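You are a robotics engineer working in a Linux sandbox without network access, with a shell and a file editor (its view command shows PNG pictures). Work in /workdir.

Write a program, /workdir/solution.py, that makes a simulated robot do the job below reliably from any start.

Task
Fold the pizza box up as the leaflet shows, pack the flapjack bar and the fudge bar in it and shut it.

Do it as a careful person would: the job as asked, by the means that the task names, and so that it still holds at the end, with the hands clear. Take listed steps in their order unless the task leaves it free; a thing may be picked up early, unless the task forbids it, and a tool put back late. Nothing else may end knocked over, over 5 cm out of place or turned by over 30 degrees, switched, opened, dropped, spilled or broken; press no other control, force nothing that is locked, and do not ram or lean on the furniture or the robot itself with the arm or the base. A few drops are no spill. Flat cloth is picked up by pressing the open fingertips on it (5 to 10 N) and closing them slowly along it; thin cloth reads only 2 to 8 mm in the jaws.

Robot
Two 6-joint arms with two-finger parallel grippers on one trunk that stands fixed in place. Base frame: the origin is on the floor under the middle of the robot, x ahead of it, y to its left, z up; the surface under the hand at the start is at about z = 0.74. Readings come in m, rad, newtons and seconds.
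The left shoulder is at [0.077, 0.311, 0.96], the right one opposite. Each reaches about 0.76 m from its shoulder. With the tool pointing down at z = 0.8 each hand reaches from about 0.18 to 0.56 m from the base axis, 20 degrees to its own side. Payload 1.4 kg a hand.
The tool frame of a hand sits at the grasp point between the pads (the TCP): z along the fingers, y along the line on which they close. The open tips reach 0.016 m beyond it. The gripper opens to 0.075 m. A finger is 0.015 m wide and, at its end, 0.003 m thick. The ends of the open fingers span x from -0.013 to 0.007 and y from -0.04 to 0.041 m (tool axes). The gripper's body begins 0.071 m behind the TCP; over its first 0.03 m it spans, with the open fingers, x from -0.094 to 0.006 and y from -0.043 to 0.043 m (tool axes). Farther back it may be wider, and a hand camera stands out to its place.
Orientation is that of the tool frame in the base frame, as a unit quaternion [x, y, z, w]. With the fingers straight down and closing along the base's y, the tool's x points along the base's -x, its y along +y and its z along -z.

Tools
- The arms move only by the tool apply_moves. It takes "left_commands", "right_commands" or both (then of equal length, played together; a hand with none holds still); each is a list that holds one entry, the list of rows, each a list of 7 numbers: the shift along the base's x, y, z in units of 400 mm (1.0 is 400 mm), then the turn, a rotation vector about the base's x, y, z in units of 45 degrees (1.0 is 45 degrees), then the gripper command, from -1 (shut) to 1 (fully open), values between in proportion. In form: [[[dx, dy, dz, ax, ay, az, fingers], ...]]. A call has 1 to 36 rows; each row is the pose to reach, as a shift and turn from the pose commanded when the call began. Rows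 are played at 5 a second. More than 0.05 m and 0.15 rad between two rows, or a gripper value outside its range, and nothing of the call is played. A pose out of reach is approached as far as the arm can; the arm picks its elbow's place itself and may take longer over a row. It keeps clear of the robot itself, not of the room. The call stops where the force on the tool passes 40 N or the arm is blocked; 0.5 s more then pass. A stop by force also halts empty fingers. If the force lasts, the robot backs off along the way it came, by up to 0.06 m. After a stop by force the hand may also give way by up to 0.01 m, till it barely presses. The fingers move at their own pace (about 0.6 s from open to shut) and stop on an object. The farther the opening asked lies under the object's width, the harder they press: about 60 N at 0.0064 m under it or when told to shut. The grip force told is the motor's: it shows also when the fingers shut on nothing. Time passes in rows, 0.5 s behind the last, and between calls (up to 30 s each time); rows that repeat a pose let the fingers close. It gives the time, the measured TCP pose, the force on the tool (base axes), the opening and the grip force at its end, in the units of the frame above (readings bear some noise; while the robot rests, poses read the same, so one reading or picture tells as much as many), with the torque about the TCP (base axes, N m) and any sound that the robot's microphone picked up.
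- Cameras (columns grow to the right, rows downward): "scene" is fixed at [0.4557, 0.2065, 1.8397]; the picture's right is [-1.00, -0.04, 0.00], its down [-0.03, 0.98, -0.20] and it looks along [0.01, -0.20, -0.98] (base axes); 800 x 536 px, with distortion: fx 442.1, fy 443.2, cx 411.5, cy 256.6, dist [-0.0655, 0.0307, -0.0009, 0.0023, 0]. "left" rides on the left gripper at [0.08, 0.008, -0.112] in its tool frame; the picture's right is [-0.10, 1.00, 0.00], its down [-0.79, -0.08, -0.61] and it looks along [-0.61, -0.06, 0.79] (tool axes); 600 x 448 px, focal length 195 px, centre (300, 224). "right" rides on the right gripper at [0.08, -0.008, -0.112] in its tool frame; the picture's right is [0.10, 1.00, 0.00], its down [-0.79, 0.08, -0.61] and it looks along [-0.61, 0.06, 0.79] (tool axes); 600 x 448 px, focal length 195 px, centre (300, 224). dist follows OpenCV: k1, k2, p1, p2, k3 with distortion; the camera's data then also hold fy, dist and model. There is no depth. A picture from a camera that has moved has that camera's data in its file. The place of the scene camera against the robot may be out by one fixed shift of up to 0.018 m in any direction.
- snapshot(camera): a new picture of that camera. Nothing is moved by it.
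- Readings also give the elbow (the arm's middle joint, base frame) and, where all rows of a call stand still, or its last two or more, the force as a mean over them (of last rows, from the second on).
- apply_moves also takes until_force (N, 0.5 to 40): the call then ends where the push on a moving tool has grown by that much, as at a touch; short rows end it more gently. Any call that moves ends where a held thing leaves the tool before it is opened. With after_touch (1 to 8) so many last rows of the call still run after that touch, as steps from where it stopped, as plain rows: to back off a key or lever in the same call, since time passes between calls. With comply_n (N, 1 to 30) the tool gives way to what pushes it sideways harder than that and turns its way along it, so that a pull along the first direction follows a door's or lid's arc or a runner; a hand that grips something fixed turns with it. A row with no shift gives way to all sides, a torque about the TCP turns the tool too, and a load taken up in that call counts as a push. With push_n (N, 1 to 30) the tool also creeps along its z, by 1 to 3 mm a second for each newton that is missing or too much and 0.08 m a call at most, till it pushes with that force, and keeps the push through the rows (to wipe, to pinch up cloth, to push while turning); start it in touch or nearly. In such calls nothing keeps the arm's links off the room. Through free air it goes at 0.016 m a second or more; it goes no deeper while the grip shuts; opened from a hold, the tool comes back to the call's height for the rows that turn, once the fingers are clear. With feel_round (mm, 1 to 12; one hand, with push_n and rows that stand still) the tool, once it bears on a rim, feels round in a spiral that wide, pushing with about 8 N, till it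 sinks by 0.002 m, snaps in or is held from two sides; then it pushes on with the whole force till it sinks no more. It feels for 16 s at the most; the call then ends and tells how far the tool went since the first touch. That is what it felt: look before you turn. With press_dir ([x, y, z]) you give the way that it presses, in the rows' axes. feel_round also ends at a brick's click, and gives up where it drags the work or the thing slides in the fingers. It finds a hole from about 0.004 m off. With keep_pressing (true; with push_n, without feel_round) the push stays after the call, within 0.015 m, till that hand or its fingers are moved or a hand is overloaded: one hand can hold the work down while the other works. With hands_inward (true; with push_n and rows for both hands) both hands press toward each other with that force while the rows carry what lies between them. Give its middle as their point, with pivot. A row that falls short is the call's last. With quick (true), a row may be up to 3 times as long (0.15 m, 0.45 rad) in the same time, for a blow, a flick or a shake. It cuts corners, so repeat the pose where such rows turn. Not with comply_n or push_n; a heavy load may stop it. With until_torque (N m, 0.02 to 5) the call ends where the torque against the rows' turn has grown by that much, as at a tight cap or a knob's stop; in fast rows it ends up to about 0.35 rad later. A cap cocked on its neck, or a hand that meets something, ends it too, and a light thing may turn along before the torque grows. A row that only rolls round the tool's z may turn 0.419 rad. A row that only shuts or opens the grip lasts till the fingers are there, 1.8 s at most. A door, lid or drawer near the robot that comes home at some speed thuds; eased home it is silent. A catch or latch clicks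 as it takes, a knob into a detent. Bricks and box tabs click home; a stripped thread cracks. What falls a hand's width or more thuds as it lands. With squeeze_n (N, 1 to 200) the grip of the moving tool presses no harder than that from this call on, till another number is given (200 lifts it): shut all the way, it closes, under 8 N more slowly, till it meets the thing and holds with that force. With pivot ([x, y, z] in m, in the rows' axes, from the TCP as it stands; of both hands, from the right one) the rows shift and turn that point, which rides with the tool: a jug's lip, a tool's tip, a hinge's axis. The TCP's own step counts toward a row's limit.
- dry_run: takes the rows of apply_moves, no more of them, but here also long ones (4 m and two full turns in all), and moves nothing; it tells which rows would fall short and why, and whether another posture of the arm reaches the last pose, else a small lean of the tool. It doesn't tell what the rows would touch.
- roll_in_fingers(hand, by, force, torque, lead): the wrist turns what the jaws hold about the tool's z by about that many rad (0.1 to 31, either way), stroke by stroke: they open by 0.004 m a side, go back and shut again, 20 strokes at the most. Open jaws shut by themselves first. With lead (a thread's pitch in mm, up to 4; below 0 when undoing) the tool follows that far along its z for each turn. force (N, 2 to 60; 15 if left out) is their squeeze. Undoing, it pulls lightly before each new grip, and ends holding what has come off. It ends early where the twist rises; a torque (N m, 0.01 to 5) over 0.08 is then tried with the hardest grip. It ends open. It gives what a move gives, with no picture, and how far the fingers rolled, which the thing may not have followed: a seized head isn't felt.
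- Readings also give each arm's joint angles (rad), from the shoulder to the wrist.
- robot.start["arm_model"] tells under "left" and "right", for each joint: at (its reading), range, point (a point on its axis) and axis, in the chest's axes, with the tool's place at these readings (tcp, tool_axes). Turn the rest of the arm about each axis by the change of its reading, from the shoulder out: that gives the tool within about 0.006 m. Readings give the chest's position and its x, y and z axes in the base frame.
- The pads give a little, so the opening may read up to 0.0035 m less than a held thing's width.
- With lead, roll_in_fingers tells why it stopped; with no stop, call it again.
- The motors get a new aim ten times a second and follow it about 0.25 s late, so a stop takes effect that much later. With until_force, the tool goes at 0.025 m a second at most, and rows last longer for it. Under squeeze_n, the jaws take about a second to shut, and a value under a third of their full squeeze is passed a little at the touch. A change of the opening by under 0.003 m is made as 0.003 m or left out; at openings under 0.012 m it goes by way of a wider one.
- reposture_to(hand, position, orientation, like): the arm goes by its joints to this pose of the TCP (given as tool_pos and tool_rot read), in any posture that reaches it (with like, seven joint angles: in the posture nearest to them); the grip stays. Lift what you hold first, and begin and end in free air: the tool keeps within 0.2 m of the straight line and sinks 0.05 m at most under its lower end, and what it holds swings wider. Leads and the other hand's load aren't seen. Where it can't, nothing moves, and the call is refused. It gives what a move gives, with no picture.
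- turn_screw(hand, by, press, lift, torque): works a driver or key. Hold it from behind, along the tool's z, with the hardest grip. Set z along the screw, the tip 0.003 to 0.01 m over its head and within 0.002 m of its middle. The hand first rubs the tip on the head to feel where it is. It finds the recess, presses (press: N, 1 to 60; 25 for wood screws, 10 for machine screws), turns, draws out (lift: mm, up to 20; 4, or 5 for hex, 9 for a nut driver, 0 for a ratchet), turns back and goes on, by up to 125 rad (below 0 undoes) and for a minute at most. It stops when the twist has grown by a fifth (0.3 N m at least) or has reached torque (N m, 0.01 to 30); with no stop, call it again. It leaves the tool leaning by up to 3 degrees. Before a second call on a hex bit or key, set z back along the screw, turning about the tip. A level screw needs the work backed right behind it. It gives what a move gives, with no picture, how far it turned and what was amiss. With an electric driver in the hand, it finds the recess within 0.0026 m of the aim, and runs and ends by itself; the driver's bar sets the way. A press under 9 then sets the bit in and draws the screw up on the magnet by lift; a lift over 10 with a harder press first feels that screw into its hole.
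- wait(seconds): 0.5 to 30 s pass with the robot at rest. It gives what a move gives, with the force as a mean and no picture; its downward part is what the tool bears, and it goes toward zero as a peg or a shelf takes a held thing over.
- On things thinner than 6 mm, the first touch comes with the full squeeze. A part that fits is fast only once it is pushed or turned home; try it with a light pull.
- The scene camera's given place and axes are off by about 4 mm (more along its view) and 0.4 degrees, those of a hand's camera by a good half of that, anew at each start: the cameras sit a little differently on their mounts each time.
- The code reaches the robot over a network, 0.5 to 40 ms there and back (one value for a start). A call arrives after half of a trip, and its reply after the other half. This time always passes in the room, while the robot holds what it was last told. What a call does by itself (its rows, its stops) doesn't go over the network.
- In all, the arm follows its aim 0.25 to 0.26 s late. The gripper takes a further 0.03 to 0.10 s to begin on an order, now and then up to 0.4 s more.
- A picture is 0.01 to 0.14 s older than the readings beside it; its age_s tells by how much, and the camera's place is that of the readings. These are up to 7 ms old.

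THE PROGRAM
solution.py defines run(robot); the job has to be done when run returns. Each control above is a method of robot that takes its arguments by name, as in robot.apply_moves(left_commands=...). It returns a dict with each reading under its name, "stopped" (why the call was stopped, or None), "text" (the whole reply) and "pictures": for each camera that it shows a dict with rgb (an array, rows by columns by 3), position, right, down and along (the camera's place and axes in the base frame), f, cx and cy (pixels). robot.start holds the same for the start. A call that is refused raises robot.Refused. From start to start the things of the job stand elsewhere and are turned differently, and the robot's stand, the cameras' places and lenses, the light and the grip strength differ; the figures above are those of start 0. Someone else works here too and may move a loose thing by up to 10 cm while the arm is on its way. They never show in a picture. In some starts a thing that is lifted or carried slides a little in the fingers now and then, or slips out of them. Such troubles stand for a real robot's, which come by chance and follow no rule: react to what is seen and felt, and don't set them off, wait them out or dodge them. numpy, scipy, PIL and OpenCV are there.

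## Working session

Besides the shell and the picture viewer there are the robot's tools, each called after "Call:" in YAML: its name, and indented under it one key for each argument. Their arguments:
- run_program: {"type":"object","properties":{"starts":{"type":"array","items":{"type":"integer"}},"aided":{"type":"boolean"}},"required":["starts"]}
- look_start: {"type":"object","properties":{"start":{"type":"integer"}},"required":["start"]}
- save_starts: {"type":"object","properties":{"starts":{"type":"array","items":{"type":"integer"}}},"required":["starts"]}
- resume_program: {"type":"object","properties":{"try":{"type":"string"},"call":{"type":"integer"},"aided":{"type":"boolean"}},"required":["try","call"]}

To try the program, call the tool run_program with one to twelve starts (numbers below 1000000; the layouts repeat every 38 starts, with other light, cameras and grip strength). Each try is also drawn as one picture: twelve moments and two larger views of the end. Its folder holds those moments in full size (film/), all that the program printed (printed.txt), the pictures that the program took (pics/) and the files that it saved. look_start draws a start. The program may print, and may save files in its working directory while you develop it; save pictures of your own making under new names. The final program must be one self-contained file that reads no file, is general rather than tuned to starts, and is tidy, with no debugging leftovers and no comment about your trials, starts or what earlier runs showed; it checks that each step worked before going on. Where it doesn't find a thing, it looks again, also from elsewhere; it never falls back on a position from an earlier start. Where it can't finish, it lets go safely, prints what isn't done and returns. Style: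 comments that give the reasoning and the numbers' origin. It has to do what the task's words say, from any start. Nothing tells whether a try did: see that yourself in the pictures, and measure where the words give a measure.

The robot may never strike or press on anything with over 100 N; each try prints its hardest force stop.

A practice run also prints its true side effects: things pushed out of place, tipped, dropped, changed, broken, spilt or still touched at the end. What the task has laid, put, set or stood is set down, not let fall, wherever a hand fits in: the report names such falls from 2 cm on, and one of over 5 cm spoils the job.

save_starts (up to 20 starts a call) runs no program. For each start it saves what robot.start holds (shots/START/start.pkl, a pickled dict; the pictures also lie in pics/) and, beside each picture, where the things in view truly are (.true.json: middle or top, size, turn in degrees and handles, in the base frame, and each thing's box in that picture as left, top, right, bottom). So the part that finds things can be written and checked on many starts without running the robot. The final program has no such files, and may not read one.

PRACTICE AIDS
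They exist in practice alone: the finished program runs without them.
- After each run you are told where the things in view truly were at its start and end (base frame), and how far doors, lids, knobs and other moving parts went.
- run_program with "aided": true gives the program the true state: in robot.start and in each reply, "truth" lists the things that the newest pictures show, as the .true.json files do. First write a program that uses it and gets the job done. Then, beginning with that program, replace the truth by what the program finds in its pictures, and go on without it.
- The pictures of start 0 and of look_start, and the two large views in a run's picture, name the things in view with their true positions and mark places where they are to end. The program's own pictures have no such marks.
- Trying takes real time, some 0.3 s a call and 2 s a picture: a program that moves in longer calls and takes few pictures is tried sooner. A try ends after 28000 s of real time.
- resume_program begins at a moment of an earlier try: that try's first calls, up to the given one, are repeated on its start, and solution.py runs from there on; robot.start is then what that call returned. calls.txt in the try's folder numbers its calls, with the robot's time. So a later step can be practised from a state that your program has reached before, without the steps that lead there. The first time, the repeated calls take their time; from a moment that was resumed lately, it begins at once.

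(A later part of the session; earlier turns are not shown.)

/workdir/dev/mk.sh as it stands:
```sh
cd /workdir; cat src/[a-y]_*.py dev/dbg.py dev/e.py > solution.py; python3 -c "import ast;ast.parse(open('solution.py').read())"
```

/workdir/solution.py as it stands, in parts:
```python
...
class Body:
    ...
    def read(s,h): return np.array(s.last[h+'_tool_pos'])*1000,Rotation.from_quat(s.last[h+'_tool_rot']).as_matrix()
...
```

```bash
cd /workdir && cat dev/e.py; cat dev/dbg.py; sh dev/mk.sh; python3 -c "import ast;ast.parse(open('solution.py').read())"; cat dev/sum.sh
```

```text
import pickle,builtins,os,time
np.set_printoptions(suppress=True,linewidth=200,precision=1)
TRUE={'front':'front wall','top':'wall top','inner':'inner wall','back':'back wall','lid':'lid','flap':'lid flap','side+':'right side','side-':'left side','fear+':'right front ear','fear-':'left front ear','bear+':'right back ear','bear-':'left back ear','wing+':'right lid wing','wing-':'left lid wing'}
_f=open('out.txt','w')
_stuck=[0]
def log(*a): _stuck[0]+=a[:1]==('STUCK',); builtins.print(*a,file=_f,flush=True)
def I(v): return ','.join('%.0f'%x for x in np.ravel(v)).replace('-0','0')
def I1(v): return ','.join('%.1f'%x for x in np.ravel(v))
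def fmt(r): return '%.0f:'%r[0]+','.join(x[0] if isinstance(x,str) else I(x) for x in r[1])
def tdict(r): return {t['name'].replace('pizza box ',''):t for t in r.get('truth',[])}
def tang(r):
    T=tdict(r); return {n:T[m]['now'] for n,m in TRUE.items() if m in T}
def truth_state(r):
    T=tdict(r)
    if 'pizza box' not in T: return None
    c=np.array(T['pizza box']['centre'])*1000; a=T['pizza box']['yaw']-90
    st=State([c[0],c[1],740],rot(Z,a),tang(r)); st.tilt=T['pizza box']['tilt']
    A=[];Bq=[]
    for n in('front','back','side+','side-'):
        if TRUE[n] in T: A.append([*PANELS[n][1],0]); Bq.append(np.array(T[TRUE[n]]['pivot'])*1000)
    if len(A)>=3 and st.tilt<1:
        A=np.array(A+[[0,0,0]]);Bq=np.array(Bq+[c]); a=A[:,0]+1j*A[:,1]; b=Bq[:,0]+1j*Bq[:,1]
        th=np.angle(((b-b.mean())*np.conj(a-a.mean())).sum()); cc=b.mean()-a.mean()*np.exp(1j*th)
        st.c[:2]=cc.real,cc.imag; st.R=turn([0,0,th])
    return st
_was={}; _shot=[None]; _cnt=[0]; _priors=[]
def tell(r): _shot[0]=r; _priors.clear()
def tstr(r):
    st=truth_state(r); out=[]
    for k,v in tang(r).items():
        if abs(v-_was.get(k,0))>=1.5: out.append('%s=%.0f'%(k,v)); _was[k]=v
    if st:
        B=np.r_[st.c[:2],azimuth(st.R[:,0])]
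        if (abs(B-_was.get('B',0))>[4,4,2]).any(): out.append('B'+I(B)); _was['B']=B
        if st.tilt: out.append('TILT%s'%st.tilt)
    return ' '.join(out)
def rep(b,h,tag='',at=None):
    st=b.est.box(); me=b.here(h); aim=b.aim[h]; at=aim.at if at is None else at
    loc=lambda p:(p-st.c)@st.R
    log('   ',tag,h[0],I(loc(me.point(at))),'e',I(loc(me.point(at))-loc(aim.point(at)) if getattr(b,'err_t',0)!=b.last['time_s'] else -b.err@st.R),'F',I(np.array(b.last[h+'_force'])@st.R),'w%.0f/%.0f'%(b.width(h),b.last[h+'_finger_force']),'|',tstr(b.last))
def draw(st,vw,sc=1):
    im=cv2.resize(vw.pic['rgb'][...,::-1],None,fx=sc,fy=sc); A=measure(st,vw,st.frames(),3)
    if A is None: return im
    E,q,n,idx,sil,ppm,d,good=A
    for qq,s,g in zip(q,sil,good): cv2.circle(im,tuple(int(x) for x in (qq+0.5)*sc),1,((255,0,0) if s else (255,255,0)) if g else (0,0,255),-1)
    return im
_STD=('head pan','stops so far','stopped in row','time_s','left_','right_','chest','right joints','left joints')
_note0=Body.note
def _note(s):
    _note0(s)
    x=[l for l in s.last['text'].split('\n') if not l.startswith(_STD)]
    if x or s.last['stopped']: log('   !!',(s.last['stopped'] or '').replace('the force on the tool passed its','').replace('; the commanded p','|')[11:(170 if 'blocked' in (s.last['stopped'] or '') else 62)],[l.replace('hand out of reach, approached as far as the arm can','OOR')[:130] for l in x] or '')
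Body.note=_note
_see0=Belief.see
def _see(s,vw,*a,**k):
    _priors.append((s.x.copy(),s.P.copy(),a,k)); return _see0(s,vw,*a,**k)
Belief.see=_see
def record(b,vw,seen):
    _cnt[0]+=1; st=b.est.box(); T=truth_state(_shot[0]); bad=[]
    vw.p,vw.R=b.est.camera(vw.name,vw.pic,vw.tool,b.est.x)
    if T:
        d=way(place_of(T),place_of(st))
        if (abs(d)>[9,9,2]).any(): bad.append('B'+I(d))
    bad+=['%s:%.0f~%.0f'%(n,st.ang[n],b.est.doubt(n)) for n,a in tang(_shot[0]).items() if abs(st.ang[n]-a)>(4.5 if n not in('top','inner') else 12)]
    im=draw(st,vw); cv2.putText(im,'v%d'%_cnt[0],(250,16),0,0.55,(0,255,255),1); cv2.imwrite('v%03d_%s.jpg'%(_cnt[0],vw.name),im,[1,80])
    pickle.dump((vw.name,{**vw.pic,'rgb':cv2.imencode('.png',vw.pic['rgb'])[1],'grey':cv2.imencode('.png',(vw.grey*255).astype(np.uint8))[1],'edge':b.room.edge},vw.tool,[(x,P.astype(np.float32),a,k) for x,P,a,k in _priors[:3]],T and(place_of(T),T.ang)),open('v%03d.pkl'%_cnt[0],'wb'))
    log('  v%d%s'%(_cnt[0],vw.name[0]),{True:'',False:'FAIL',None:'none'}[seen],'%.2f/%d'%(getattr(vw,'share',0),getattr(vw,'count',0)),tstr(_shot[0]) if T else '~'+bstr(st),'ERR '+' '.join(bad) if bad else '')
_bel={}
def bstr(st):
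    out=[]
    for k,v in st.ang.items():
        if abs(v-_bel.get(k,0))>=2.5: out.append('%s=%.0f'%(k,v)); _bel[k]=v
    if (abs(place_of(st)-_bel.get('B',0))>[5,5,2]).any(): out.append('B'+I(place_of(st))); _bel['B']=place_of(st)
    return ' '.join(out)
_n=[0]
def told(b,step,plan):
    log('#%s'%step.name,fmt(plan) if len(plan)>1 and plan[1] else plan[0],'hold '+I(plan[2]) if len(plan)>2 and plan[2] else '','t%.0f cpu%.0f'%(b.last['time_s'],time.process_time()))
_take0=take_step
def take_step(b,step):
    if b.tries[step.name]>=5 or _stuck[0]>=7: log('GIVE UP',step.name); b.tries[step.name]=9; return
    _n[0]+=1; save(b,str(_n[0])); log('@%d %s'%(_n[0],b.last['time_s'])); _take0(b,step)
def save(b,name):
    d={k:v for k,v in b.__dict__.items() if k not in('robot','last','vw')}; est=d.pop('est'); aim=d.pop('aim'); d['room']=d['room'].__dict__
    pickle.dump((d,est.__dict__,{h:a.__dict__ for h,a in aim.items()}),open('ck_%s.pkl'%name,'wb'))
def load(robot,path):
    b=Body.__new__(Body); d,e,aim=pickle.load(open(path,'rb')); b.outcomes=(); b.cargo={}; b.checked=False; b.cleared=set(); b.setbacks=Counter(); b.overloads=0; b.back_folded=False; b.__dict__.update(d); b.robot=robot; b.last=robot.start
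    r=Room.__new__(Room); r.keep_out=[]; r.__dict__.update(b.room); b.room=r
    b.est=Belief.__new__(Belief); b.est.__dict__.update(e); b.aim={}
    for h,a in aim.items(): b.aim[h]=Pt.__new__(Pt); b.aim[h].__dict__.update(a)
    return b
def resume(robot,run,n):
    'run: folder name'
    global survey
    import glob
    b=load(robot,'/workdir/runs/%s/ck_%d.pkl'%(run,n)); survey=lambda b:None; _n[0]=n-1; return b
def tbar(name):
    t=tdict(_shot[0]).get(name+' bar'); return 'true '+I([*np.array(t['centre'])*1000,t['yaw'],t.get('tilt',0)]) if t else ''
def auto(robot,*runs):
    'resume from the checkpoint whose time matches'
    import glob
    for d in sorted(sum((glob.glob('/workdir/runs/%s*'%r) for r in runs),[])):
        if not os.path.exists(d+'/out.txt') or os.path.samefile(d,'.'): continue
        m=[int(l[1:].split()[0]) for l in open(d+'/out.txt') if l[0]=='@' and abs(float(l.split()[1])-robot.start['time_s'])<0.15]
        if m: log('resumed',d,m[0]); return resume(robot,os.path.basename(d),m[0])
    raise SystemExit('no checkpoint')
def only(robot,runs,n=1,until=lambda b:False):
    'resume and do n steps'
    global next_step
    b=auto(robot,*runs); first=_n[0]; ns=next_step
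    next_step=lambda b:None if _n[0]>=first+n or until(b) else ns(b)
    work(b)
# brief: steps, troubles, wrong estimates
for d in runs/$1*; do echo == $d; grep -E '^#|STUCK|FAIL|GIVE|only|^shift|^slide|^draw|refind|TILT[5-9]|TILT[1-9][0-9]|blocked|OOR|click|seek' $d/out.txt | sed -E -e 's/ hold .* t/ t/' -e 's/ cpu.*//' -e 's/^(#[^:]*):([lr]),[^ ]*/\1\2/' -e "s/.*(left|right) OOR.*(other arm|body|posture|joint [0-9]).*/OOR \1 \2/" -e 's/^(shift .* -> [^ ]*) .*/\1/' -e 's/.*heard: (.*).\]/\1/' | awk '/FAIL|TILT/{if(++k>6)next} {print}' | head -90 | uniq -c | sed -E 's/^ *1 //; s/^ *([0-9]+) /\1x /' | cut -c1-${2:-80} | tr '\n' ';' | sed 's/  */ /g'; echo; tail -1 $d/printed.txt; done
```

Call:
run_program:
  starts: [64,65,66,67,68,69,70,71,72,73,74,75]
  aided: false

```text
start 64: the program ran to its end; ended at 1417 s after 616 calls; force stops 0; side effects: none; picture: runs/099_start64/film.png
truly, at the start (base frame, m): pizza box middle [0.404, -0.175, 0.741], turned 175.0 degrees; flapjack bar middle [0.431, 0.183, 0.748], turned 121.0 degrees; pizza box inside top [0.404, -0.176, 0.743], turned 175.0 degrees; fudge bar middle [0.575, 0.191, 0.748], turned 79.0 degrees; pizza box right side middle [0.292, -0.164, 0.741], turned to -0.0 degrees (shut 90.0, open 0.0); pizza box back wall middle [0.393, -0.292, 0.741], turned to -0.0 degrees (shut 90.0, open 0.0); pizza box right back ear middle [0.281, -0.281, 0.741], turned to 0.0 degrees (shut 90.0, open 0.0); pizza box front wall middle [0.416, -0.057, 0.741], turned to -0.0 degrees (shut 90.0, open 0.0); pizza box right front ear middle [0.303, -0.047, 0.741], turned to -0.0 degrees (shut 90.0, open 0.0); pizza box wall top middle [0.419, -0.027, 0.741], turned to -0.0 degrees (shut 90.0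, open 0.0); pizza box left side middle [0.517, -0.185, 0.741], turned to 0.0 degrees (shut 90.0, open 0.0); pizza box inner wall middle [0.421, 0.002, 0.741], turned to -0.0 degrees (shut 90.0, open 0.0); pizza box left back ear middle [0.506, -0.302, 0.741], turned to 0.0 degrees (shut 90.0, open 0.0); pizza box left front ear middle [0.528, -0.068, 0.741], turned to -0.0 degrees (shut 90.0, open 0.0); pizza box lid middle [0.382, -0.405, 0.741], turned to 0.0 degrees (shut 90.0, open 0.0); pizza box right lid wing middle [0.28, -0.399, 0.741], turned to 0.0 degrees (shut 90.0, open 0.0)
truly, at the end (base frame, m): pizza box middle [0.454, -0.008, 0.741], turned 179.0 degrees; flapjack bar middle [0.457, -0.045, 0.751], turned 179.0 degrees; pizza box inside top [0.454, -0.01, 0.743], turned 179.0 degrees; fudge bar middle [0.457, 0.024, 0.751], turned 179.0 degrees; pizza box right back ear middle [0.396, -0.094, 0.768], turned to 93.6 degrees (shut 90.0, open 0.0); pizza box back wall middle [0.454, -0.1, 0.768], turned to 88.2 degrees (shut 90.0, open 0.0); pizza box wall top middle [0.455, 0.081, 0.795], turned to 82.8 degrees (shut 90.0, open 0.0); pizza box front wall middle [0.455, 0.084, 0.768], turned to 89.5 degrees (shut 90.0, open 0.0); pizza box inner wall middle [0.455, 0.077, 0.769], turned to 96.4 degrees (shut 90.0, open 0.0); pizza box lid flap middle [0.455, 0.073, 0.767], turned to 86.4 degrees (shut 90.0, open 0.0); pizza box right lid wing middle [0.372, -0.011, 0.771], turned to 89.0 degrees (shut 90.0, open 0.0); pizza box right side middle [0.368, -0.007, 0.768], turned to 89.7 degrees (shut 90.0, open 0.0)
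truly, parts that move: pizza box right side turns from 90 (shut) to 0 (open) degrees: -0 at the start, -0 to 140.4 on the way, 89.7 at the end; pizza box back wall turns from 90 (shut) to 0 (open) degrees: -0 at the start, -0.9 to 90.7 on the way, 88.2 at the end; pizza box right back ear turns from 90 (shut) to 0 (open) degrees: 0 at the start, -9.1 to 160.9 on the way, 93.6 at the end; pizza box front wall turns from 90 (shut) to 0 (open) degrees: -0 at the start, -0.1 to 91.5 on the way, 89.5 at the end; pizza box right front ear turns from 90 (shut) to 0 (open) degrees: -0 at the start, -8.9 to 151.4 on the way, 89.6 at the end; pizza box wall top turns from 90 (shut) to 0 (open) degrees: -0 at the start, -0 to 84.4 on the way, 82.8 at the end; pizza box left side turns from 90 (shut) to 0 (open) degrees: 0 at the start, 0 to 139.8 on the way, 89.8 at the end; pizza box inner wall turns from 90 (shut) to 0 (open) degrees: -0 at the start, -0 to 122.4 on the way, 96.4 at the end
The box is folded, packed and shut.

start 65: the program ran to its end; ended at 540 s after 201 calls; force stops 0; side effects: none; picture: runs/099_start65/film.png
truly, at the start (base frame, m): pizza box middle [0.403, -0.056, 0.741], turned 145.0 degrees; flapjack bar middle [0.604, 0.123, 0.748], turned 158.0 degrees; pizza box inside top [0.402, -0.058, 0.743], turned 145.0 degrees; fudge bar middle [0.723, 0.187, 0.748], turned 107.0 degrees; pizza box back wall middle [0.334, -0.153, 0.741], turned to -0.0 degrees (shut 90.0, open 0.0); pizza box right back ear middle [0.243, -0.087, 0.741], turned to 0.0 degrees (shut 90.0, open 0.0); pizza box right side middle [0.31, 0.009, 0.741], turned to 0.0 degrees (shut 90.0, open 0.0); pizza box left back ear middle [0.427,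 -0.218, 0.741], turned to 0.0 degrees (shut 90.0, open 0.0); pizza box lid middle [0.269, -0.245, 0.741], turned to 0.0 degrees (shut 90.0, open 0.0); pizza box right front ear middle [0.378, 0.105, 0.741], turned to -0.0 degrees (shut 90.0, open 0.0); pizza box right lid wing middle [0.183, -0.189, 0.741], turned to 0.0 degrees (shut 90.0, open 0.0); pizza box left side middle [0.495, -0.122, 0.741], turned to 0.0 degrees (shut 90.0, open 0.0); pizza box front wall middle [0.471, 0.04, 0.741], turned to -0.0 degrees (shut 90.0, open 0.0); pizza box left lid wing middle [0.351, -0.307, 0.741], turned to 0.0 degrees (shut 90.0, open 0.0); pizza box wall top middle [0.488, 0.065, 0.741], turned to -0.0 degrees (shut 90.0, open 0.0); pizza box left front ear middle [0.563, -0.026, 0.741], turned to -0.0 degrees (shut 90.0, open 0.0)
truly, at the end (base frame, m): pizza box middle [0.424, -0.093, 0.742], turned 173.0 degrees; flapjack bar middle [0.688, 0.287, 0.757], turned -165.0 degrees; pizza box inside top [0.424, -0.094, 0.743], turned 173.0 degrees; fudge bar middle [0.635, 0.211, 0.748], turned 114.0 degrees; pizza box right lid wing middle [0.293, -0.313, 0.742], turned to 0.2 degrees (shut 90.0, open 0.0); pizza box lid flap middle [0.382, -0.43, 0.742], turned to 0.0 degrees (shut 90.0, open 0.0); pizza box lid middle [0.395, -0.322, 0.742], turned to -0.0 degrees (shut 90.0, open 0.0); pizza box right back ear middle [0.319, -0.198, 0.768], turned to -0.9 degrees (shut 90.0, open 0.0); pizza box back wall middle [0.409, -0.21, 0.742], turned to 0.0 degrees (shut 90.0, open 0.0); pizza box left lid wing middle [0.497, -0.338, 0.742], turned to 0.0 degrees (shut 90.0, open 0.0); pizza box left back ear middle [0.502, -0.221, 0.767], turned to -1.3 degrees (shut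 90.0, open 0.0); pizza box right side middle [0.334, -0.081, 0.768], turned to 81.7 degrees (shut 90.0, open 0.0); pizza box right front ear middle [0.348, 0.035, 0.768], turned to -0.9 degrees (shut 90.0, open 0.0); pizza box inner wall middle [0.446, 0.084, 0.743], turned to -0.0 degrees (shut 90.0, open 0.0); pizza box left side middle [0.516, -0.104, 0.767], turned to 76.7 degrees (shut 90.0, open 0.0); pizza box wall top middle [0.442, 0.054, 0.742], turned to -0.0 degrees (shut 90.0, open 0.0)
truly, parts that move: pizza box back wall turns from 90 (shut) to 0 (open) degrees: -0 at the start, -0 to 0.1 on the way, 0 at the end; pizza box right back ear turns from 90 (shut) to 0 (open) degrees: 0 at the start, -7.1 to 0 on the way, -0.9 at the end; pizza box right side turns from 90 (shut) to 0 (open) degrees: 0 at the start, 0 to 138.1 on the way, 81.7 at the end; pizza box left back ear turns from 90 (shut) to 0 (open) degrees: 0 at the start, -1.6 to 0 on the way, -1.3 at the end; pizza box lid turns from 90 (shut) to 0 (open) degrees: 0 at the start, 0 to 0 on the way, -0 at the end; pizza box right front ear turns from 90 (shut) to 0 (open) degrees: -0 at the start, -7.1 to -0 on the way, -0.9 at the end; pizza box right lid wing turns from 90 (shut) to 0 (open) degrees: 0 at the start, 0 to 0.2 on the way, 0.2 at the end; pizza box left side turns from 90 (shut) to 0 (open) degrees: 0 at the start, 0 to 135.7 on the way, 76.7 at the end
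Not done: "turn bear+" and the steps after it.

start 66: the program ran to its end; ended at 1496 s after 639 calls; force stops 2, the hardest at 40 N; side effects: none; picture: runs/099_start66/film.png
truly, at the start (base frame, m): pizza box middle [0.397, -0.239, 0.741], turned 145.0 degrees; flapjack bar middle [0.535, 0.074, 0.748], turned 81.0 degrees; pizza box inside top [0.396, -0.24, 0.743], turned 145.0 degrees; fudge bar middle [0.677, -0.158, 0.748], turned 107.0 degrees; pizza box back wall middle [0.329, -0.336, 0.741], turned to -0.0 degrees (shut 90.0, open 0.0); pizza box right back ear middle [0.237, -0.27, 0.741], turned to 0.0 degrees (shut 90.0, open 0.0); pizza box lid middle [0.264, -0.428, 0.741], turned to 0.0 degrees (shut 90.0, open 0.0); pizza box right lid wing middle [0.178, -0.372, 0.741], turned to 0.0 degrees (shut 90.0, open 0.0); pizza box left back ear middle [0.422, -0.4, 0.741], turned to 0.0 degrees (shut 90.0, open 0.0); pizza box right side middle [0.305, -0.174, 0.741], turned to 0.0 degrees (shut 90.0, open 0.0); pizza box left lid wing middle [0.346, -0.49, 0.741], turned to 0.0 degrees (shut 90.0, open 0.0); pizza box left side middle [0.49, -0.304, 0.741], turned to 0.0 degrees (shut 90.0, open 0.0); pizza box lid flap middle [0.201, -0.517, 0.741], turned to 0.0 degrees (shut 90.0, open 0.0); pizza box front wall middle [0.465, -0.142, 0.741], turned to -0.0 degrees (shut 90.0, open 0.0); pizza box right front ear middle [0.372, -0.078, 0.741], turned to -0.0 degrees (shut 90.0, open 0.0); pizza box wall top middle [0.482, -0.118, 0.741], turned to -0.0 degrees (shut 90.0, open 0.0)
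truly, at the end (base frame, m): pizza box middle [0.44, -0.001, 0.741], turned 176.0 degrees; flapjack bar middle [0.404, -0.012, 0.751], turned 88.0 degrees; pizza box inside top [0.44, -0.003, 0.743], turned 176.0 degrees; fudge bar middle [0.479, -0.004, 0.751], turned -94.0 degrees; leaflet middle [0.56, -0.519, 0.873], turned -136.0 degrees; pizza box right back ear middle [0.376, -0.082, 0.768], turned to 95.0 degrees (shut 90.0, open 0.0); pizza box wall top middle [0.446, 0.087, 0.795], turned to 81.1 degrees (shut 90.0, open 0.0); pizza box back wall middle [0.433, -0.092, 0.768], turned to 89.8 degrees (shut 90.0, open 0.0); pizza box front wall middle [0.446, 0.091, 0.768], turned to 89.5 degrees (shut 90.0, open 0.0); pizza box inner wall middle [0.446, 0.084, 0.769], turned to 98.0 degrees (shut 90.0, open 0.0); pizza box lid flap middle [0.445, 0.08, 0.766], turned to 87.9 degrees (shut 90.0, open 0.0); pizza box right side middle [0.353, 0.005, 0.768], turned to 89.7 degrees (shut 90.0, open 0.0); pizza box right lid wing middle [0.357, 0.003, 0.77], turned to 89.3 degrees (shut 90.0, open 0.0)
truly, parts that move: pizza box back wall turns from 90 (shut) to 0 (open) degrees: -0 at the start, -1 to 90.5 on the way, 89.8 at the end; pizza box right back ear turns from 90 (shut) to 0 (open) degrees: 0 at the start, -5.2 to 165.1 on the way, 95 at the end; pizza box lid turns from 90 (shut) to 0 (open) degrees: 0 at the start, -8.4 to 92.3 on the way, 92.3 at the end; pizza box right lid wing turns from 90 (shut) to 0 (open) degrees: 0 at the start, 0 to 151.6 on the way, 89.3 at the end; pizza box left back ear turns from 90 (shut) to 0 (open) degrees: 0 at the start, -10.6 to 162.7 on the way, 89.6 at the end; pizza box right side turns from 90 (shut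) to 0 (open) degrees: 0 at the start, 0 to 137.2 on the way, 89.7 at the end; pizza box left lid wing turns from 90 (shut) to 0 (open) degrees: 0 at the start, 0 to 154.1 on the way, 88.1 at the end; pizza box left side turns from 90 (shut) to 0 (open) degrees: 0 at the start, 0 to 139.8 on the way, 89.5 at the end
The box is folded, packed and shut.

start 67: the program ran to its end; ended at 1664 s after 698 calls; force stops 2, the hardest at 40 N; side effects: none; picture: runs/099_start67/film.png
truly, at the start (base frame, m): pizza box middle [0.406, -0.162, 0.741], turned 153.0 degrees; flapjack bar middle [0.417, 0.118, 0.748], turned -122.0 degrees; pizza box inside top [0.405, -0.164, 0.743], turned 153.0 degrees; fudge bar middle [0.642, 0.001, 0.748], turned -149.0 degrees; pizza box back wall middle [0.352, -0.268, 0.741], turned to -0.0 degrees (shut 90.0, open 0.0); pizza box left back ear middle [0.453, -0.318, 0.741], turned to 0.0 degrees (shut 90.0, open 0.0); pizza box right front ear middle [0.358, -0.007, 0.741], turned to -0.0 degrees (shut 90.0, open 0.0); pizza box lid middle [0.301, -0.369, 0.741], turned to 0.0 degrees (shut 90.0, open 0.0); pizza box right back ear middle [0.252, -0.216, 0.741], turned to 0.0 degrees (shut 90.0, open 0.0); pizza box left lid wing middle [0.391, -0.418, 0.741], turned to 0.0 degrees (shut 90.0, open 0.0); pizza box left side middle [0.507, -0.214, 0.741], turned to 0.0 degrees (shut 90.0, open 0.0); pizza box right lid wing middle [0.208, -0.325, 0.741], turned to 0.0 degrees (shut 90.0, open 0.0); leaflet middle [0.538, -0.464, 0.873], turned -132.0 degrees; pizza box inner wall middle [0.486, -0.004, 0.741], turned to -0.0 degrees (shut 90.0, open 0.0); pizza box right side middle [0.305, -0.111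, 0.741], turned to 0.0 degrees (shut 90.0, open 0.0); pizza box wall top middle [0.473, -0.03, 0.741], turned to -0.0 degrees (shut 90.0, open 0.0)
truly, at the end (base frame, m): pizza box middle [0.448, 0.019, 0.741], turned 173.0 degrees; flapjack bar middle [0.452, 0.046, 0.751], turned 172.0 degrees; pizza box inside top [0.448, 0.017, 0.743], turned 173.0 degrees; fudge bar middle [0.45, -0.021, 0.751], turned 172.0 degrees; leaflet middle [0.538, -0.464, 0.873], turned -132.0 degrees; pizza box wall top middle [0.459, 0.107, 0.795], turned to 77.9 degrees (shut 90.0, open 0.0); pizza box front wall middle [0.46, 0.11, 0.768], turned to 89.6 degrees (shut 90.0, open 0.0); pizza box inner wall middle [0.459, 0.103, 0.77], turned to 101.1 degrees (shut 90.0, open 0.0); pizza box right back ear middle [0.38, -0.06, 0.768], turned to 91.2 degrees (shut 90.0, open 0.0); pizza box lid flap middle [0.458, 0.099, 0.766], turned to 86.6 degrees (shut 90.0, open 0.0); pizza box back wall middle [0.436, -0.072, 0.768], turned to 88.8 degrees (shut 90.0, open 0.0); pizza box right side middle [0.362, 0.03, 0.768], turned to 89.6 degrees (shut 90.0, open 0.0); pizza box right lid wing middle [0.368, 0.026, 0.77], turned to 94.4 degrees (shut 90.0, open 0.0)
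truly, parts that move: pizza box back wall turns from 90 (shut) to 0 (open) degrees: -0 at the start, -1.7 to 90.5 on the way, 88.8 at the end; pizza box left back ear turns from 90 (shut) to 0 (open) degrees: 0 at the start, -12.4 to 172 on the way, 92.5 at the end; pizza box right front ear turns from 90 (shut) to 0 (open) degrees: -0 at the start, -6.5 to 153.6 on the way, 89.6 at the end; pizza box lid turns from 90 (shut) to 0 (open) degrees: 0 at the start, -4.8 to 93.4 on the way, 93.4 at the end; pizza box right back ear turns from 90 (shut) to 0 (open) degrees: 0 at the start, -6.4 to 158.1 on the way, 91.2 at the end; pizza box left lid wing turns from 90 (shut) to 0 (open) degrees: 0 at the start, 0 to 152.9 on the way, 88.1 at the end; pizza box left side turns from 90 (shut) to 0 (open) degrees: 0 at the start, 0 to 140.6 on the way, 89.7 at the end; pizza box right lid wing turns from 90 (shut) to 0 (open) degrees: 0 at the start, 0 to 161.8 on the way, 94.4 at the end
The box is folded, packed and shut.

start 68: the program ran to its end; ended at 1384 s after 573 calls; force stops 0; side effects: none; picture: runs/099_start68/film.png
truly, at the start (base frame, m): pizza box middle [0.334, -0.205, 0.741], turned 115.0 degrees; flapjack bar middle [0.423, 0.124, 0.748], turned 145.0 degrees; pizza box inside top [0.332, -0.205, 0.743], turned 115.0 degrees; fudge bar middle [0.568, 0.081, 0.748], turned 155.0 degrees; pizza box right side middle [0.286, -0.102, 0.741], turned to 0.0 degrees (shut 90.0, open 0.0); pizza box back wall middle [0.226, -0.254, 0.741], turned to -0.0 degrees (shut 90.0, open 0.0); pizza box right back ear middle [0.18, -0.151, 0.741], turned to 0.0 degrees (shut 90.0, open 0.0); pizza box front wall middle [0.441,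 -0.155, 0.741], turned to -0.0 degrees (shut 90.0, open 0.0); pizza box right front ear middle [0.393, -0.053, 0.741], turned to -0.0 degrees (shut 90.0, open 0.0); pizza box left side middle [0.381, -0.307, 0.741], turned to 0.0 degrees (shut 90.0, open 0.0); pizza box left back ear middle [0.274, -0.356, 0.741], turned to 0.0 degrees (shut 90.0, open 0.0); pizza box wall top middle [0.468, -0.143, 0.741], turned to -0.0 degrees (shut 90.0, open 0.0); pizza box lid middle [0.124, -0.301, 0.741], turned to 0.0 degrees (shut 90.0, open 0.0); pizza box right lid wing middle [0.078, -0.209, 0.741], turned to 0.0 degrees (shut 90.0, open 0.0); pizza box inner wall middle [0.495, -0.13, 0.741], turned to -0.0 degrees (shut 90.0, open 0.0); pizza box left front ear middle [0.488, -0.258, 0.741], turned to -0.0 degrees (shut 90.0, open 0.0)
truly, at the end (base frame, m): leaflet middle [0.447, -0.458, 0.873], turned -141.0 degrees; pizza box wall top middle [0.411, 0.168, 0.795], turned to 82.6 degrees (shut 90.0, open 0.0); pizza box front wall middle [0.411, 0.172, 0.768], turned to 89.5 degrees (shut 90.0, open 0.0); pizza box inner wall middle [0.41, 0.164, 0.769], turned to 96.6 degrees (shut 90.0, open 0.0); pizza box lid flap middle [0.41, 0.16, 0.77], turned to 86.7 degrees (shut 90.0, open 0.0); pizza box right side middle [0.314, 0.091, 0.768], turned to 89.6 degrees (shut 90.0, open 0.0); pizza box right lid wing middle [0.318, 0.087, 0.772], turned to 90.1 degrees (shut 90.0, open 0.0); pizza box lid middle [0.399, 0.073, 0.793], turned to 93.2 degrees (shut 90.0, open 0.0); pizza box left lid wing middle [0.482, 0.066, 0.772], turned to 88.0 degrees (shut 90.0, open 0.0); pizza box left side middle [0.486, 0.07, 0.768], turned to 89.6 degrees (shut 90.0, open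 0.0); pizza box right back ear middle [0.332, 0.0, 0.768], turned to 90.9 degrees (shut 90.0, open 0.0); pizza box back wall middle [0.389, -0.012, 0.768], turned to 87.8 degrees (shut 90.0, open 0.0)
truly, parts that move: pizza box right side turns from 90 (shut) to 0 (open) degrees: 0 at the start, 0 to 139.6 on the way, 89.6 at the end; pizza box back wall turns from 90 (shut) to 0 (open) degrees: -0 at the start, -1.4 to 90.5 on the way, 87.8 at the end; pizza box right back ear turns from 90 (shut) to 0 (open) degrees: 0 at the start, -10.2 to 159.3 on the way, 90.9 at the end; pizza box front wall turns from 90 (shut) to 0 (open) degrees: -0 at the start, -0.1 to 93.3 on the way, 89.5 at the end; pizza box right front ear turns from 90 (shut) to 0 (open) degrees: -0 at the start, -10.2 to 153.2 on the way, 89.6 at the end; pizza box left side turns from 90 (shut) to 0 (open) degrees: 0 at the start, 0 to 147 on the way, 89.6 at the end; pizza box left back ear turns from 90 (shut) to 0 (open) degrees: 0 at the start, -28 to 163.8 on the way, 90.8 at the end; pizza box wall top turns from 90 (shut) to 0 (open) degrees: -0 at the start, -0 to 84 on the way, 82.6 at the end
The box is folded, packed and shut.

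start 69: the program ran to its end; ended at 1256 s after 551 calls; force stops 0; side effects: none; picture: runs/099_start69/film.png
truly, at the start (base frame, m): pizza box middle [0.436, -0.156, 0.741], turned 109.0 degrees; flapjack bar middle [0.579, 0.079, 0.748], turned -151.0 degrees; pizza box inside top [0.434, -0.156, 0.743], turned 109.0 degrees; fudge bar middle [0.662, -0.033, 0.748], turned -43.0 degrees; pizza box back wall middle [0.324, -0.195, 0.741], turned to -0.0 degrees (shut 90.0, open 0.0); pizza box left back ear middle [0.362, -0.301, 0.741], turned to 0.0 degrees (shut 90.0, open 0.0); pizza box lid middle [0.217, -0.232, 0.741], turned to 0.0 degrees (shut 90.0, open 0.0); pizza box left lid wing middle [0.248, -0.33, 0.741], turned to 0.0 degrees (shut 90.0, open 0.0); pizza box right back ear middle [0.288, -0.088, 0.741], turned to 0.0 degrees (shut 90.0, open 0.0); pizza box left side middle [0.473, -0.263, 0.741], turned to -0.0 degrees (shut 90.0, open 0.0); pizza box right lid wing middle [0.18, -0.136, 0.741], turned to 0.0 degrees (shut 90.0, open 0.0); pizza box right side middle [0.399, -0.049, 0.741], turned to 0.0 degrees (shut 90.0, open 0.0); pizza box front wall middle [0.548, -0.117, 0.741], turned to -0.0 degrees (shut 90.0, open 0.0); pizza box left front ear middle [0.584, -0.224, 0.741], turned to -0.0 degrees (shut 90.0, open 0.0); pizza box right front ear middle [0.51, -0.011, 0.741], turned to -0.0 degrees (shut 90.0, open 0.0); pizza box wall top middle [0.576, -0.107, 0.741], turned to -0.0 degrees (shut 90.0, open 0.0)
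truly, at the end (base frame, m): pizza box middle [0.45, -0.029, 0.741], turned -179.0 degrees; flapjack bar middle [0.484, -0.04, 0.751], turned 91.0 degrees; fudge bar middle [0.415, -0.046, 0.751], turned -88.0 degrees; pizza box right back ear middle [0.394, -0.116, 0.768], turned to 94.7 degrees (shut 90.0, open 0.0); pizza box back wall middle [0.452, -0.122, 0.768], turned to 88.2 degrees (shut 90.0, open 0.0); pizza box wall top middle [0.449, 0.059, 0.795], turned to 80.2 degrees (shut 90.0, open 0.0); leaflet middle [0.651, -0.434, 0.873], turned -114.0 degrees; pizza box right lid wing middle [0.368, -0.033, 0.773], turned to 89.7 degrees (shut 90.0, open 0.0); pizza box right side middle [0.364, -0.03, 0.768], turned to 89.7 degrees (shut 90.0, open 0.0); pizza box front wall middle [0.449, 0.063, 0.768], turned to 89.6 degrees (shut 90.0, open 0.0); pizza box inner wall middle [0.449, 0.055, 0.77], turned to 99.0 degrees (shut 90.0, open 0.0); pizza box lid flap middle [0.449, 0.051, 0.772], turned to 87.9 degrees (shut 90.0, open 0.0); pizza box lid middle [0.45, -0.036, 0.794], turned to 92.0 degrees (shut 90.0, open 0.0)
truly, parts that move: pizza box back wall turns from 90 (shut) to 0 (open) degrees: -0 at the start, -0.2 to 90.7 on the way, 88.2 at the end; pizza box left back ear turns from 90 (shut) to 0 (open) degrees: 0 at the start, -16 to 170.8 on the way, 94.7 at the end; pizza box lid turns from 90 (shut) to 0 (open) degrees: 0 at the start, -7 to 92.6 on the way, 92 at the end; pizza box left lid wing turns from 90 (shut) to 0 (open) degrees: 0 at the start, 0 to 152.7 on the way, 88 at the end; pizza box right back ear turns from 90 (shut) to 0 (open) degrees: 0 at the start, -10.1 to 164.7 on the way, 94.7 at the end; pizza box left side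 turns from 90 (shut) to 0 (open) degrees: -0 at the start, -0 to 142.1 on the way, 89.7 at the end; pizza box right lid wing turns from 90 (shut) to 0 (open) degrees: 0 at the start, 0 to 152.4 on the way, 89.7 at the end; pizza box right side turns from 90 (shut) to 0 (open) degrees: 0 at the start, 0 to 139.6 on the way, 89.7 at the end
The box is folded, packed and shut.

start 70: the program ran to its end; ended at 1535 s after 666 calls; force stops 1, the hardest at 40 N; side effects: none; picture: runs/099_start70/film.png
truly, at the start (base frame, m): pizza box middle [0.399, -0.108, 0.741], turned 104.0 degrees; flapjack bar middle [0.511, 0.172, 0.748], turned 45.0 degrees; pizza box inside top [0.397, -0.109, 0.743], turned 104.0 degrees; fudge bar middle [0.67, 0.117, 0.748], turned -12.0 degrees; pizza box left back ear middle [0.312, -0.247, 0.741], turned to 0.0 degrees (shut 90.0, open 0.0); pizza box left lid wing middle [0.196, -0.265, 0.741], turned to 0.0 degrees (shut 90.0, open 0.0); pizza box left side middle [0.426, -0.218, 0.741], turned to -0.0 degrees (shut 90.0, open 0.0); damson jam jar middle [0.322, -0.873, 0.787], turned -121.0 degrees; leaflet middle [0.684, -0.298, 0.873], turned -122.0 degrees; pizza box back wall middle [0.284, -0.137, 0.741], turned to -0.0 degrees (shut 90.0, open 0.0); pizza box left front ear middle [0.54, -0.19, 0.741], turned to -0.0 degrees (shut 90.0, open 0.0); pizza box lid middle [0.174, -0.164, 0.741], turned to 0.0 degrees (shut 90.0, open 0.0)
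truly, at the end (base frame, m): pizza box middle [0.454, -0.015, 0.741], turned 179.0 degrees; flapjack bar middle [0.455, -0.051, 0.751], turned -3.0 degrees; pizza box inside top [0.454, -0.017, 0.743], turned 179.0 degrees; fudge bar middle [0.459, 0.02, 0.751], turned -2.0 degrees; pizza box right back ear middle [0.395, -0.1, 0.768], turned to 94.8 degrees (shut 90.0, open 0.0); pizza box back wall middle [0.452, -0.108, 0.768], turned to 88.5 degrees (shut 90.0, open 0.0); pizza box wall top middle [0.456, 0.073, 0.795], turned to 79.7 degrees (shut 90.0, open 0.0); pizza box front wall middle [0.456, 0.076, 0.768], turned to 89.6 degrees (shut 90.0, open 0.0); pizza box inner wall middle [0.456, 0.069, 0.77], turned to 99.4 degrees (shut 90.0, open 0.0); pizza box right lid wing middle [0.371, -0.017, 0.77], turned to 88.8 degrees (shut 90.0, open 0.0); pizza box lid flap middle [0.456, 0.065, 0.766], turned to 86.2 degrees (shut 90.0, open 0.0); pizza box right side middle [0.367, -0.013, 0.768], turned to 89.8 degrees (shut 90.0, open 0.0); pizza box lid middle [0.454, -0.022, 0.791], turned to 93.7 degrees (shut 90.0, open 0.0)
truly, parts that move: pizza box left back ear turns from 90 (shut) to 0 (open) degrees: 0 at the start, -10.5 to 167.5 on the way, 90.8 at the end; pizza box left lid wing turns from 90 (shut) to 0 (open) degrees: 0 at the start, 0 to 151 on the way, 88.1 at the end; pizza box left side turns from 90 (shut) to 0 (open) degrees: -0 at the start, -0 to 139.7 on the way, 89.6 at the end; pizza box back wall turns from 90 (shut) to 0 (open) degrees: -0 at the start, -0.9 to 90.5 on the way, 88.5 at the end; pizza box left front ear turns from 90 (shut) to 0 (open) degrees: -0 at the start, -10.5 to 144.2 on the way, 89.6 at the end; pizza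 box lid turns from 90 (shut) to 0 (open) degrees: 0 at the start, -0.6 to 93.7 on the way, 93.7 at the end; pizza box right lid wing turns from 90 (shut) to 0 (open) degrees: 0 at the start, 0 to 149.9 on the way, 88.8 at the end; pizza box right back ear turns from 90 (shut) to 0 (open) degrees: 0 at the start, -9.3 to 172 on the way, 94.8 at the end
The box is folded, packed and shut.

start 71: the program ran to its end; ended at 1322 s after 568 calls; force stops 1, the hardest at 40 N; side effects: none; picture: runs/099_start71/film.png
truly, at the start (base frame, m): pizza box middle [0.396, -0.158, 0.741], turned 116.0 degrees; flapjack bar middle [0.558, 0.104, 0.748], turned -144.0 degrees; pizza box inside top [0.395, -0.158, 0.743], turned 116.0 degrees; fudge bar middle [0.66, 0.07, 0.748], turned -165.0 degrees; pizza box left side middle [0.445, -0.26, 0.741], turned to 0.0 degrees (shut 90.0, open 0.0); pizza box back wall middle [0.29, -0.209, 0.741], turned to -0.0 degrees (shut 90.0, open 0.0); pizza box left back ear middle [0.339, -0.31, 0.741], turned to 0.0 degrees (shut 90.0, open 0.0); pizza box right side middle [0.348, -0.055, 0.741], turned to 0.0 degrees (shut 90.0, open 0.0); pizza box front wall middle [0.503, -0.107, 0.741], turned to -0.0 degrees (shut 90.0, open 0.0); pizza box right back ear middle [0.242, -0.106, 0.741], turned to 0.0 degrees (shut 90.0, open 0.0); pizza box left front ear middle [0.551, -0.209, 0.741], turned to -0.0 degrees (shut 90.0, open 0.0); pizza box wall top middle [0.53, -0.094, 0.741], turned to -0.0 degrees (shut 90.0, open 0.0); pizza box lid middle [0.188, -0.257, 0.741], turned to 0.0 degrees (shut 90.0, open 0.0); pizza box left lid wing middle [0.229, -0.352, 0.741], turned to 0.0 degrees (shut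 90.0, open 0.0); leaflet middle [0.642, -0.299, 0.873], turned -138.0 degrees; pizza box right front ear middle [0.454, -0.005, 0.741], turned to -0.0 degrees (shut 90.0, open 0.0)
truly, at the end (base frame, m): pizza box middle [0.429, 0.034, 0.741], turned 171.0 degrees; flapjack bar middle [0.425, -0.002, 0.751], turned 173.0 degrees; pizza box inside top [0.429, 0.033, 0.743], turned 171.0 degrees; fudge bar middle [0.438, 0.064, 0.751], turned 170.0 degrees; pizza box wall top middle [0.443, 0.122, 0.795], turned to 80.4 degrees (shut 90.0, open 0.0); pizza box front wall middle [0.443, 0.125, 0.768], turned to 89.5 degrees (shut 90.0, open 0.0); pizza box inner wall middle [0.442, 0.118, 0.769], turned to 98.7 degrees (shut 90.0, open 0.0); pizza box lid flap middle [0.442, 0.114, 0.766], turned to 85.9 degrees (shut 90.0, open 0.0); pizza box right side middle [0.344, 0.047, 0.768], turned to 89.6 degrees (shut 90.0, open 0.0); pizza box right lid wing middle [0.348, 0.043, 0.77], turned to 90.8 degrees (shut 90.0, open 0.0); pizza box right back ear middle [0.359, -0.044, 0.768], turned to 90.8 degrees (shut 90.0, open 0.0); leaflet middle [0.646, -0.304, 0.873], turned -138.0 degrees; pizza box back wall middle [0.415, -0.057, 0.768], turned to 88.2 degrees (shut 90.0, open 0.0); pizza box lid middle [0.428, 0.028, 0.791], turned to 94.0 degrees (shut 90.0, open 0.0)
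truly, parts that move: pizza box left side turns from 90 (shut) to 0 (open) degrees: 0 at the start, 0 to 159.9 on the way, 89.6 at the end; pizza box back wall turns from 90 (shut) to 0 (open) degrees: -0 at the start, -0.4 to 90.6 on the way, 88.2 at the end; pizza box left back ear turns from 90 (shut) to 0 (open) degrees: 0 at the start, -74.9 to 166.9 on the way, 90.4 at the end; pizza box right side turns from 90 (shut) to 0 (open) degrees: 0 at the start, 0 to 137.9 on the way, 89.6 at the end; pizza box front wall turns from 90 (shut) to 0 (open) degrees: -0 at the start, -0.1 to 92.4 on the way, 89.5 at the end; pizza box right back ear turns from 90 (shut) to 0 (open) degrees: 0 at the start, -6.8 to 162.3 on the way, 90.8 at the end; pizza box left front ear turns from 90 (shut) to 0 (open) degrees: -0 at the start, -75 to 145.3 on the way, 89.6 at the end; pizza box wall top turns from 90 (shut) to 0 (open) degrees: -0 at the start, -0.1 to 81.9 on the way, 80.4 at the end
The box is folded, packed and shut.

start 72: the program ran to its end; ended at 1528 s after 641 calls; force stops 2, the hardest at 40 N; side effects: none; picture: runs/099_start72/film.png
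truly, at the start (base frame, m): pizza box middle [0.268, -0.172, 0.741], turned 151.0 degrees; flapjack bar middle [0.586, 0.119, 0.748], turned -119.0 degrees; pizza box inside top [0.267, -0.173, 0.743], turned 151.0 degrees; fudge bar middle [0.607, -0.099, 0.748], turned 18.0 degrees; pizza box left side middle [0.367, -0.226, 0.741], turned to 0.0 degrees (shut 90.0, open 0.0); pizza box left back ear middle [0.311, -0.329, 0.741], turned to 0.0 degrees (shut 90.0, open 0.0); pizza box left front ear middle [0.424, -0.123, 0.741], turned to -0.0 degrees (shut 90.0, open 0.0); pizza box back wall middle [0.211, -0.276, 0.741], turned to -0.0 degrees (shut 90.0, open 0.0); pizza box front wall middle [0.325, -0.068, 0.741], turned to -0.0 degrees (shut 90.0, open 0.0); pizza box wall top middle [0.339, -0.042, 0.741], turned to -0.0 degrees (shut 90.0, open 0.0); leaflet middle [0.574, -0.401, 0.873], turned -133.0 degrees; pizza box right side middle [0.169, -0.118, 0.741], turned to 0.0 degrees (shut 90.0, open 0.0); pizza box inner wall middle [0.353, -0.016, 0.741], turned to -0.0 degrees (shut 90.0, open 0.0); pizza box left lid wing middle [0.246, -0.427, 0.741], turned to 0.0 degrees (shut 90.0, open 0.0); pizza box right back ear middle [0.113, -0.221, 0.741], turned to 0.0 degrees (shut 90.0, open 0.0); pizza box lid middle [0.157, -0.375, 0.741], turned to 0.0 degrees (shut 90.0, open 0.0)
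truly, at the end (base frame, m): pizza box middle [0.438, 0.012, 0.741], turned 174.0 degrees; flapjack bar middle [0.468, 0.005, 0.751], turned 83.0 degrees; pizza box inside top [0.438, 0.011, 0.743], turned 174.0 degrees; fudge bar middle [0.781, -0.102, 0.748], turned 38.0 degrees; pizza box lid flap middle [0.404, -0.29, 0.851], turned to 56.7 degrees (shut 90.0, open 0.0); pizza box right lid wing middle [0.333, -0.192, 0.817], turned to 89.9 degrees (shut 90.0, open 0.0); pizza box lid middle [0.414, -0.206, 0.796], turned to -1.3 degrees (shut 90.0, open 0.0); pizza box left lid wing middle [0.496, -0.211, 0.817], turned to 88.7 degrees (shut 90.0, open 0.0); leaflet middle [0.572, -0.414, 0.873], turned -134.0 degrees; pizza box wall top middle [0.448, 0.1, 0.795], turned to 77.9 degrees (shut 90.0, open 0.0); pizza box right back ear middle [0.371, -0.067, 0.769], turned to 94.4 degrees (shut 90.0, open 0.0); pizza box back wall middle [0.425, -0.103, 0.752], turned to 24.0 degrees (shut 90.0, open 0.0); pizza box front wall middle [0.448, 0.104, 0.768], turned to 89.6 degrees (shut 90.0, open 0.0); pizza box inner wall middle [0.447, 0.096, 0.77], turned to 101.1 degrees (shut 90.0, open 0.0); pizza box right side middle [0.351, 0.022, 0.768], turned to 88.8 degrees (shut 90.0, open 0.0); pizza box left back ear middle [0.486, -0.078, 0.769], turned to 97.8 degrees (shut 90.0, open 0.0)
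truly, parts that move: pizza box left side turns from 90 (shut) to 0 (open) degrees: 0 at the start, 0 to 139.8 on the way, 88.7 at the end; pizza box left back ear turns from 90 (shut) to 0 (open) degrees: 0 at the start, -10.6 to 172 on the way, 97.8 at the end; pizza box left front ear turns from 90 (shut) to 0 (open) degrees: -0 at the start, -10.7 to 145.5 on the way, 89.6 at the end; pizza box back wall turns from 90 (shut) to 0 (open) degrees: -0 at the start, -1.3 to 86.3 on the way, 24 at the end; pizza box front wall turns from 90 (shut) to 0 (open) degrees: -0 at the start, -0.2 to 92.2 on the way, 89.6 at the end; pizza box wall top turns from 90 (shut) to 0 (open) degrees: -0 at the start, -1.1 to 79.4 on the way, 77.9 at the end; pizza box right side turns from 90 (shut) to 0 (open) degrees: 0 at the start, 0 to 143.2 on the way, 88.8 at the end; pizza box inner wall turns from 90 (shut) to 0 (open) degrees: -0 at the start, -0 to 124.8 on the way, 101.1 at the end
Not done: "pack the fudge" and the steps after it.

start 73: the program ran to its end; ended at 1296 s after 566 calls; force stops 2, the hardest at 42 N; side effects: none; picture: runs/099_start73/film.png
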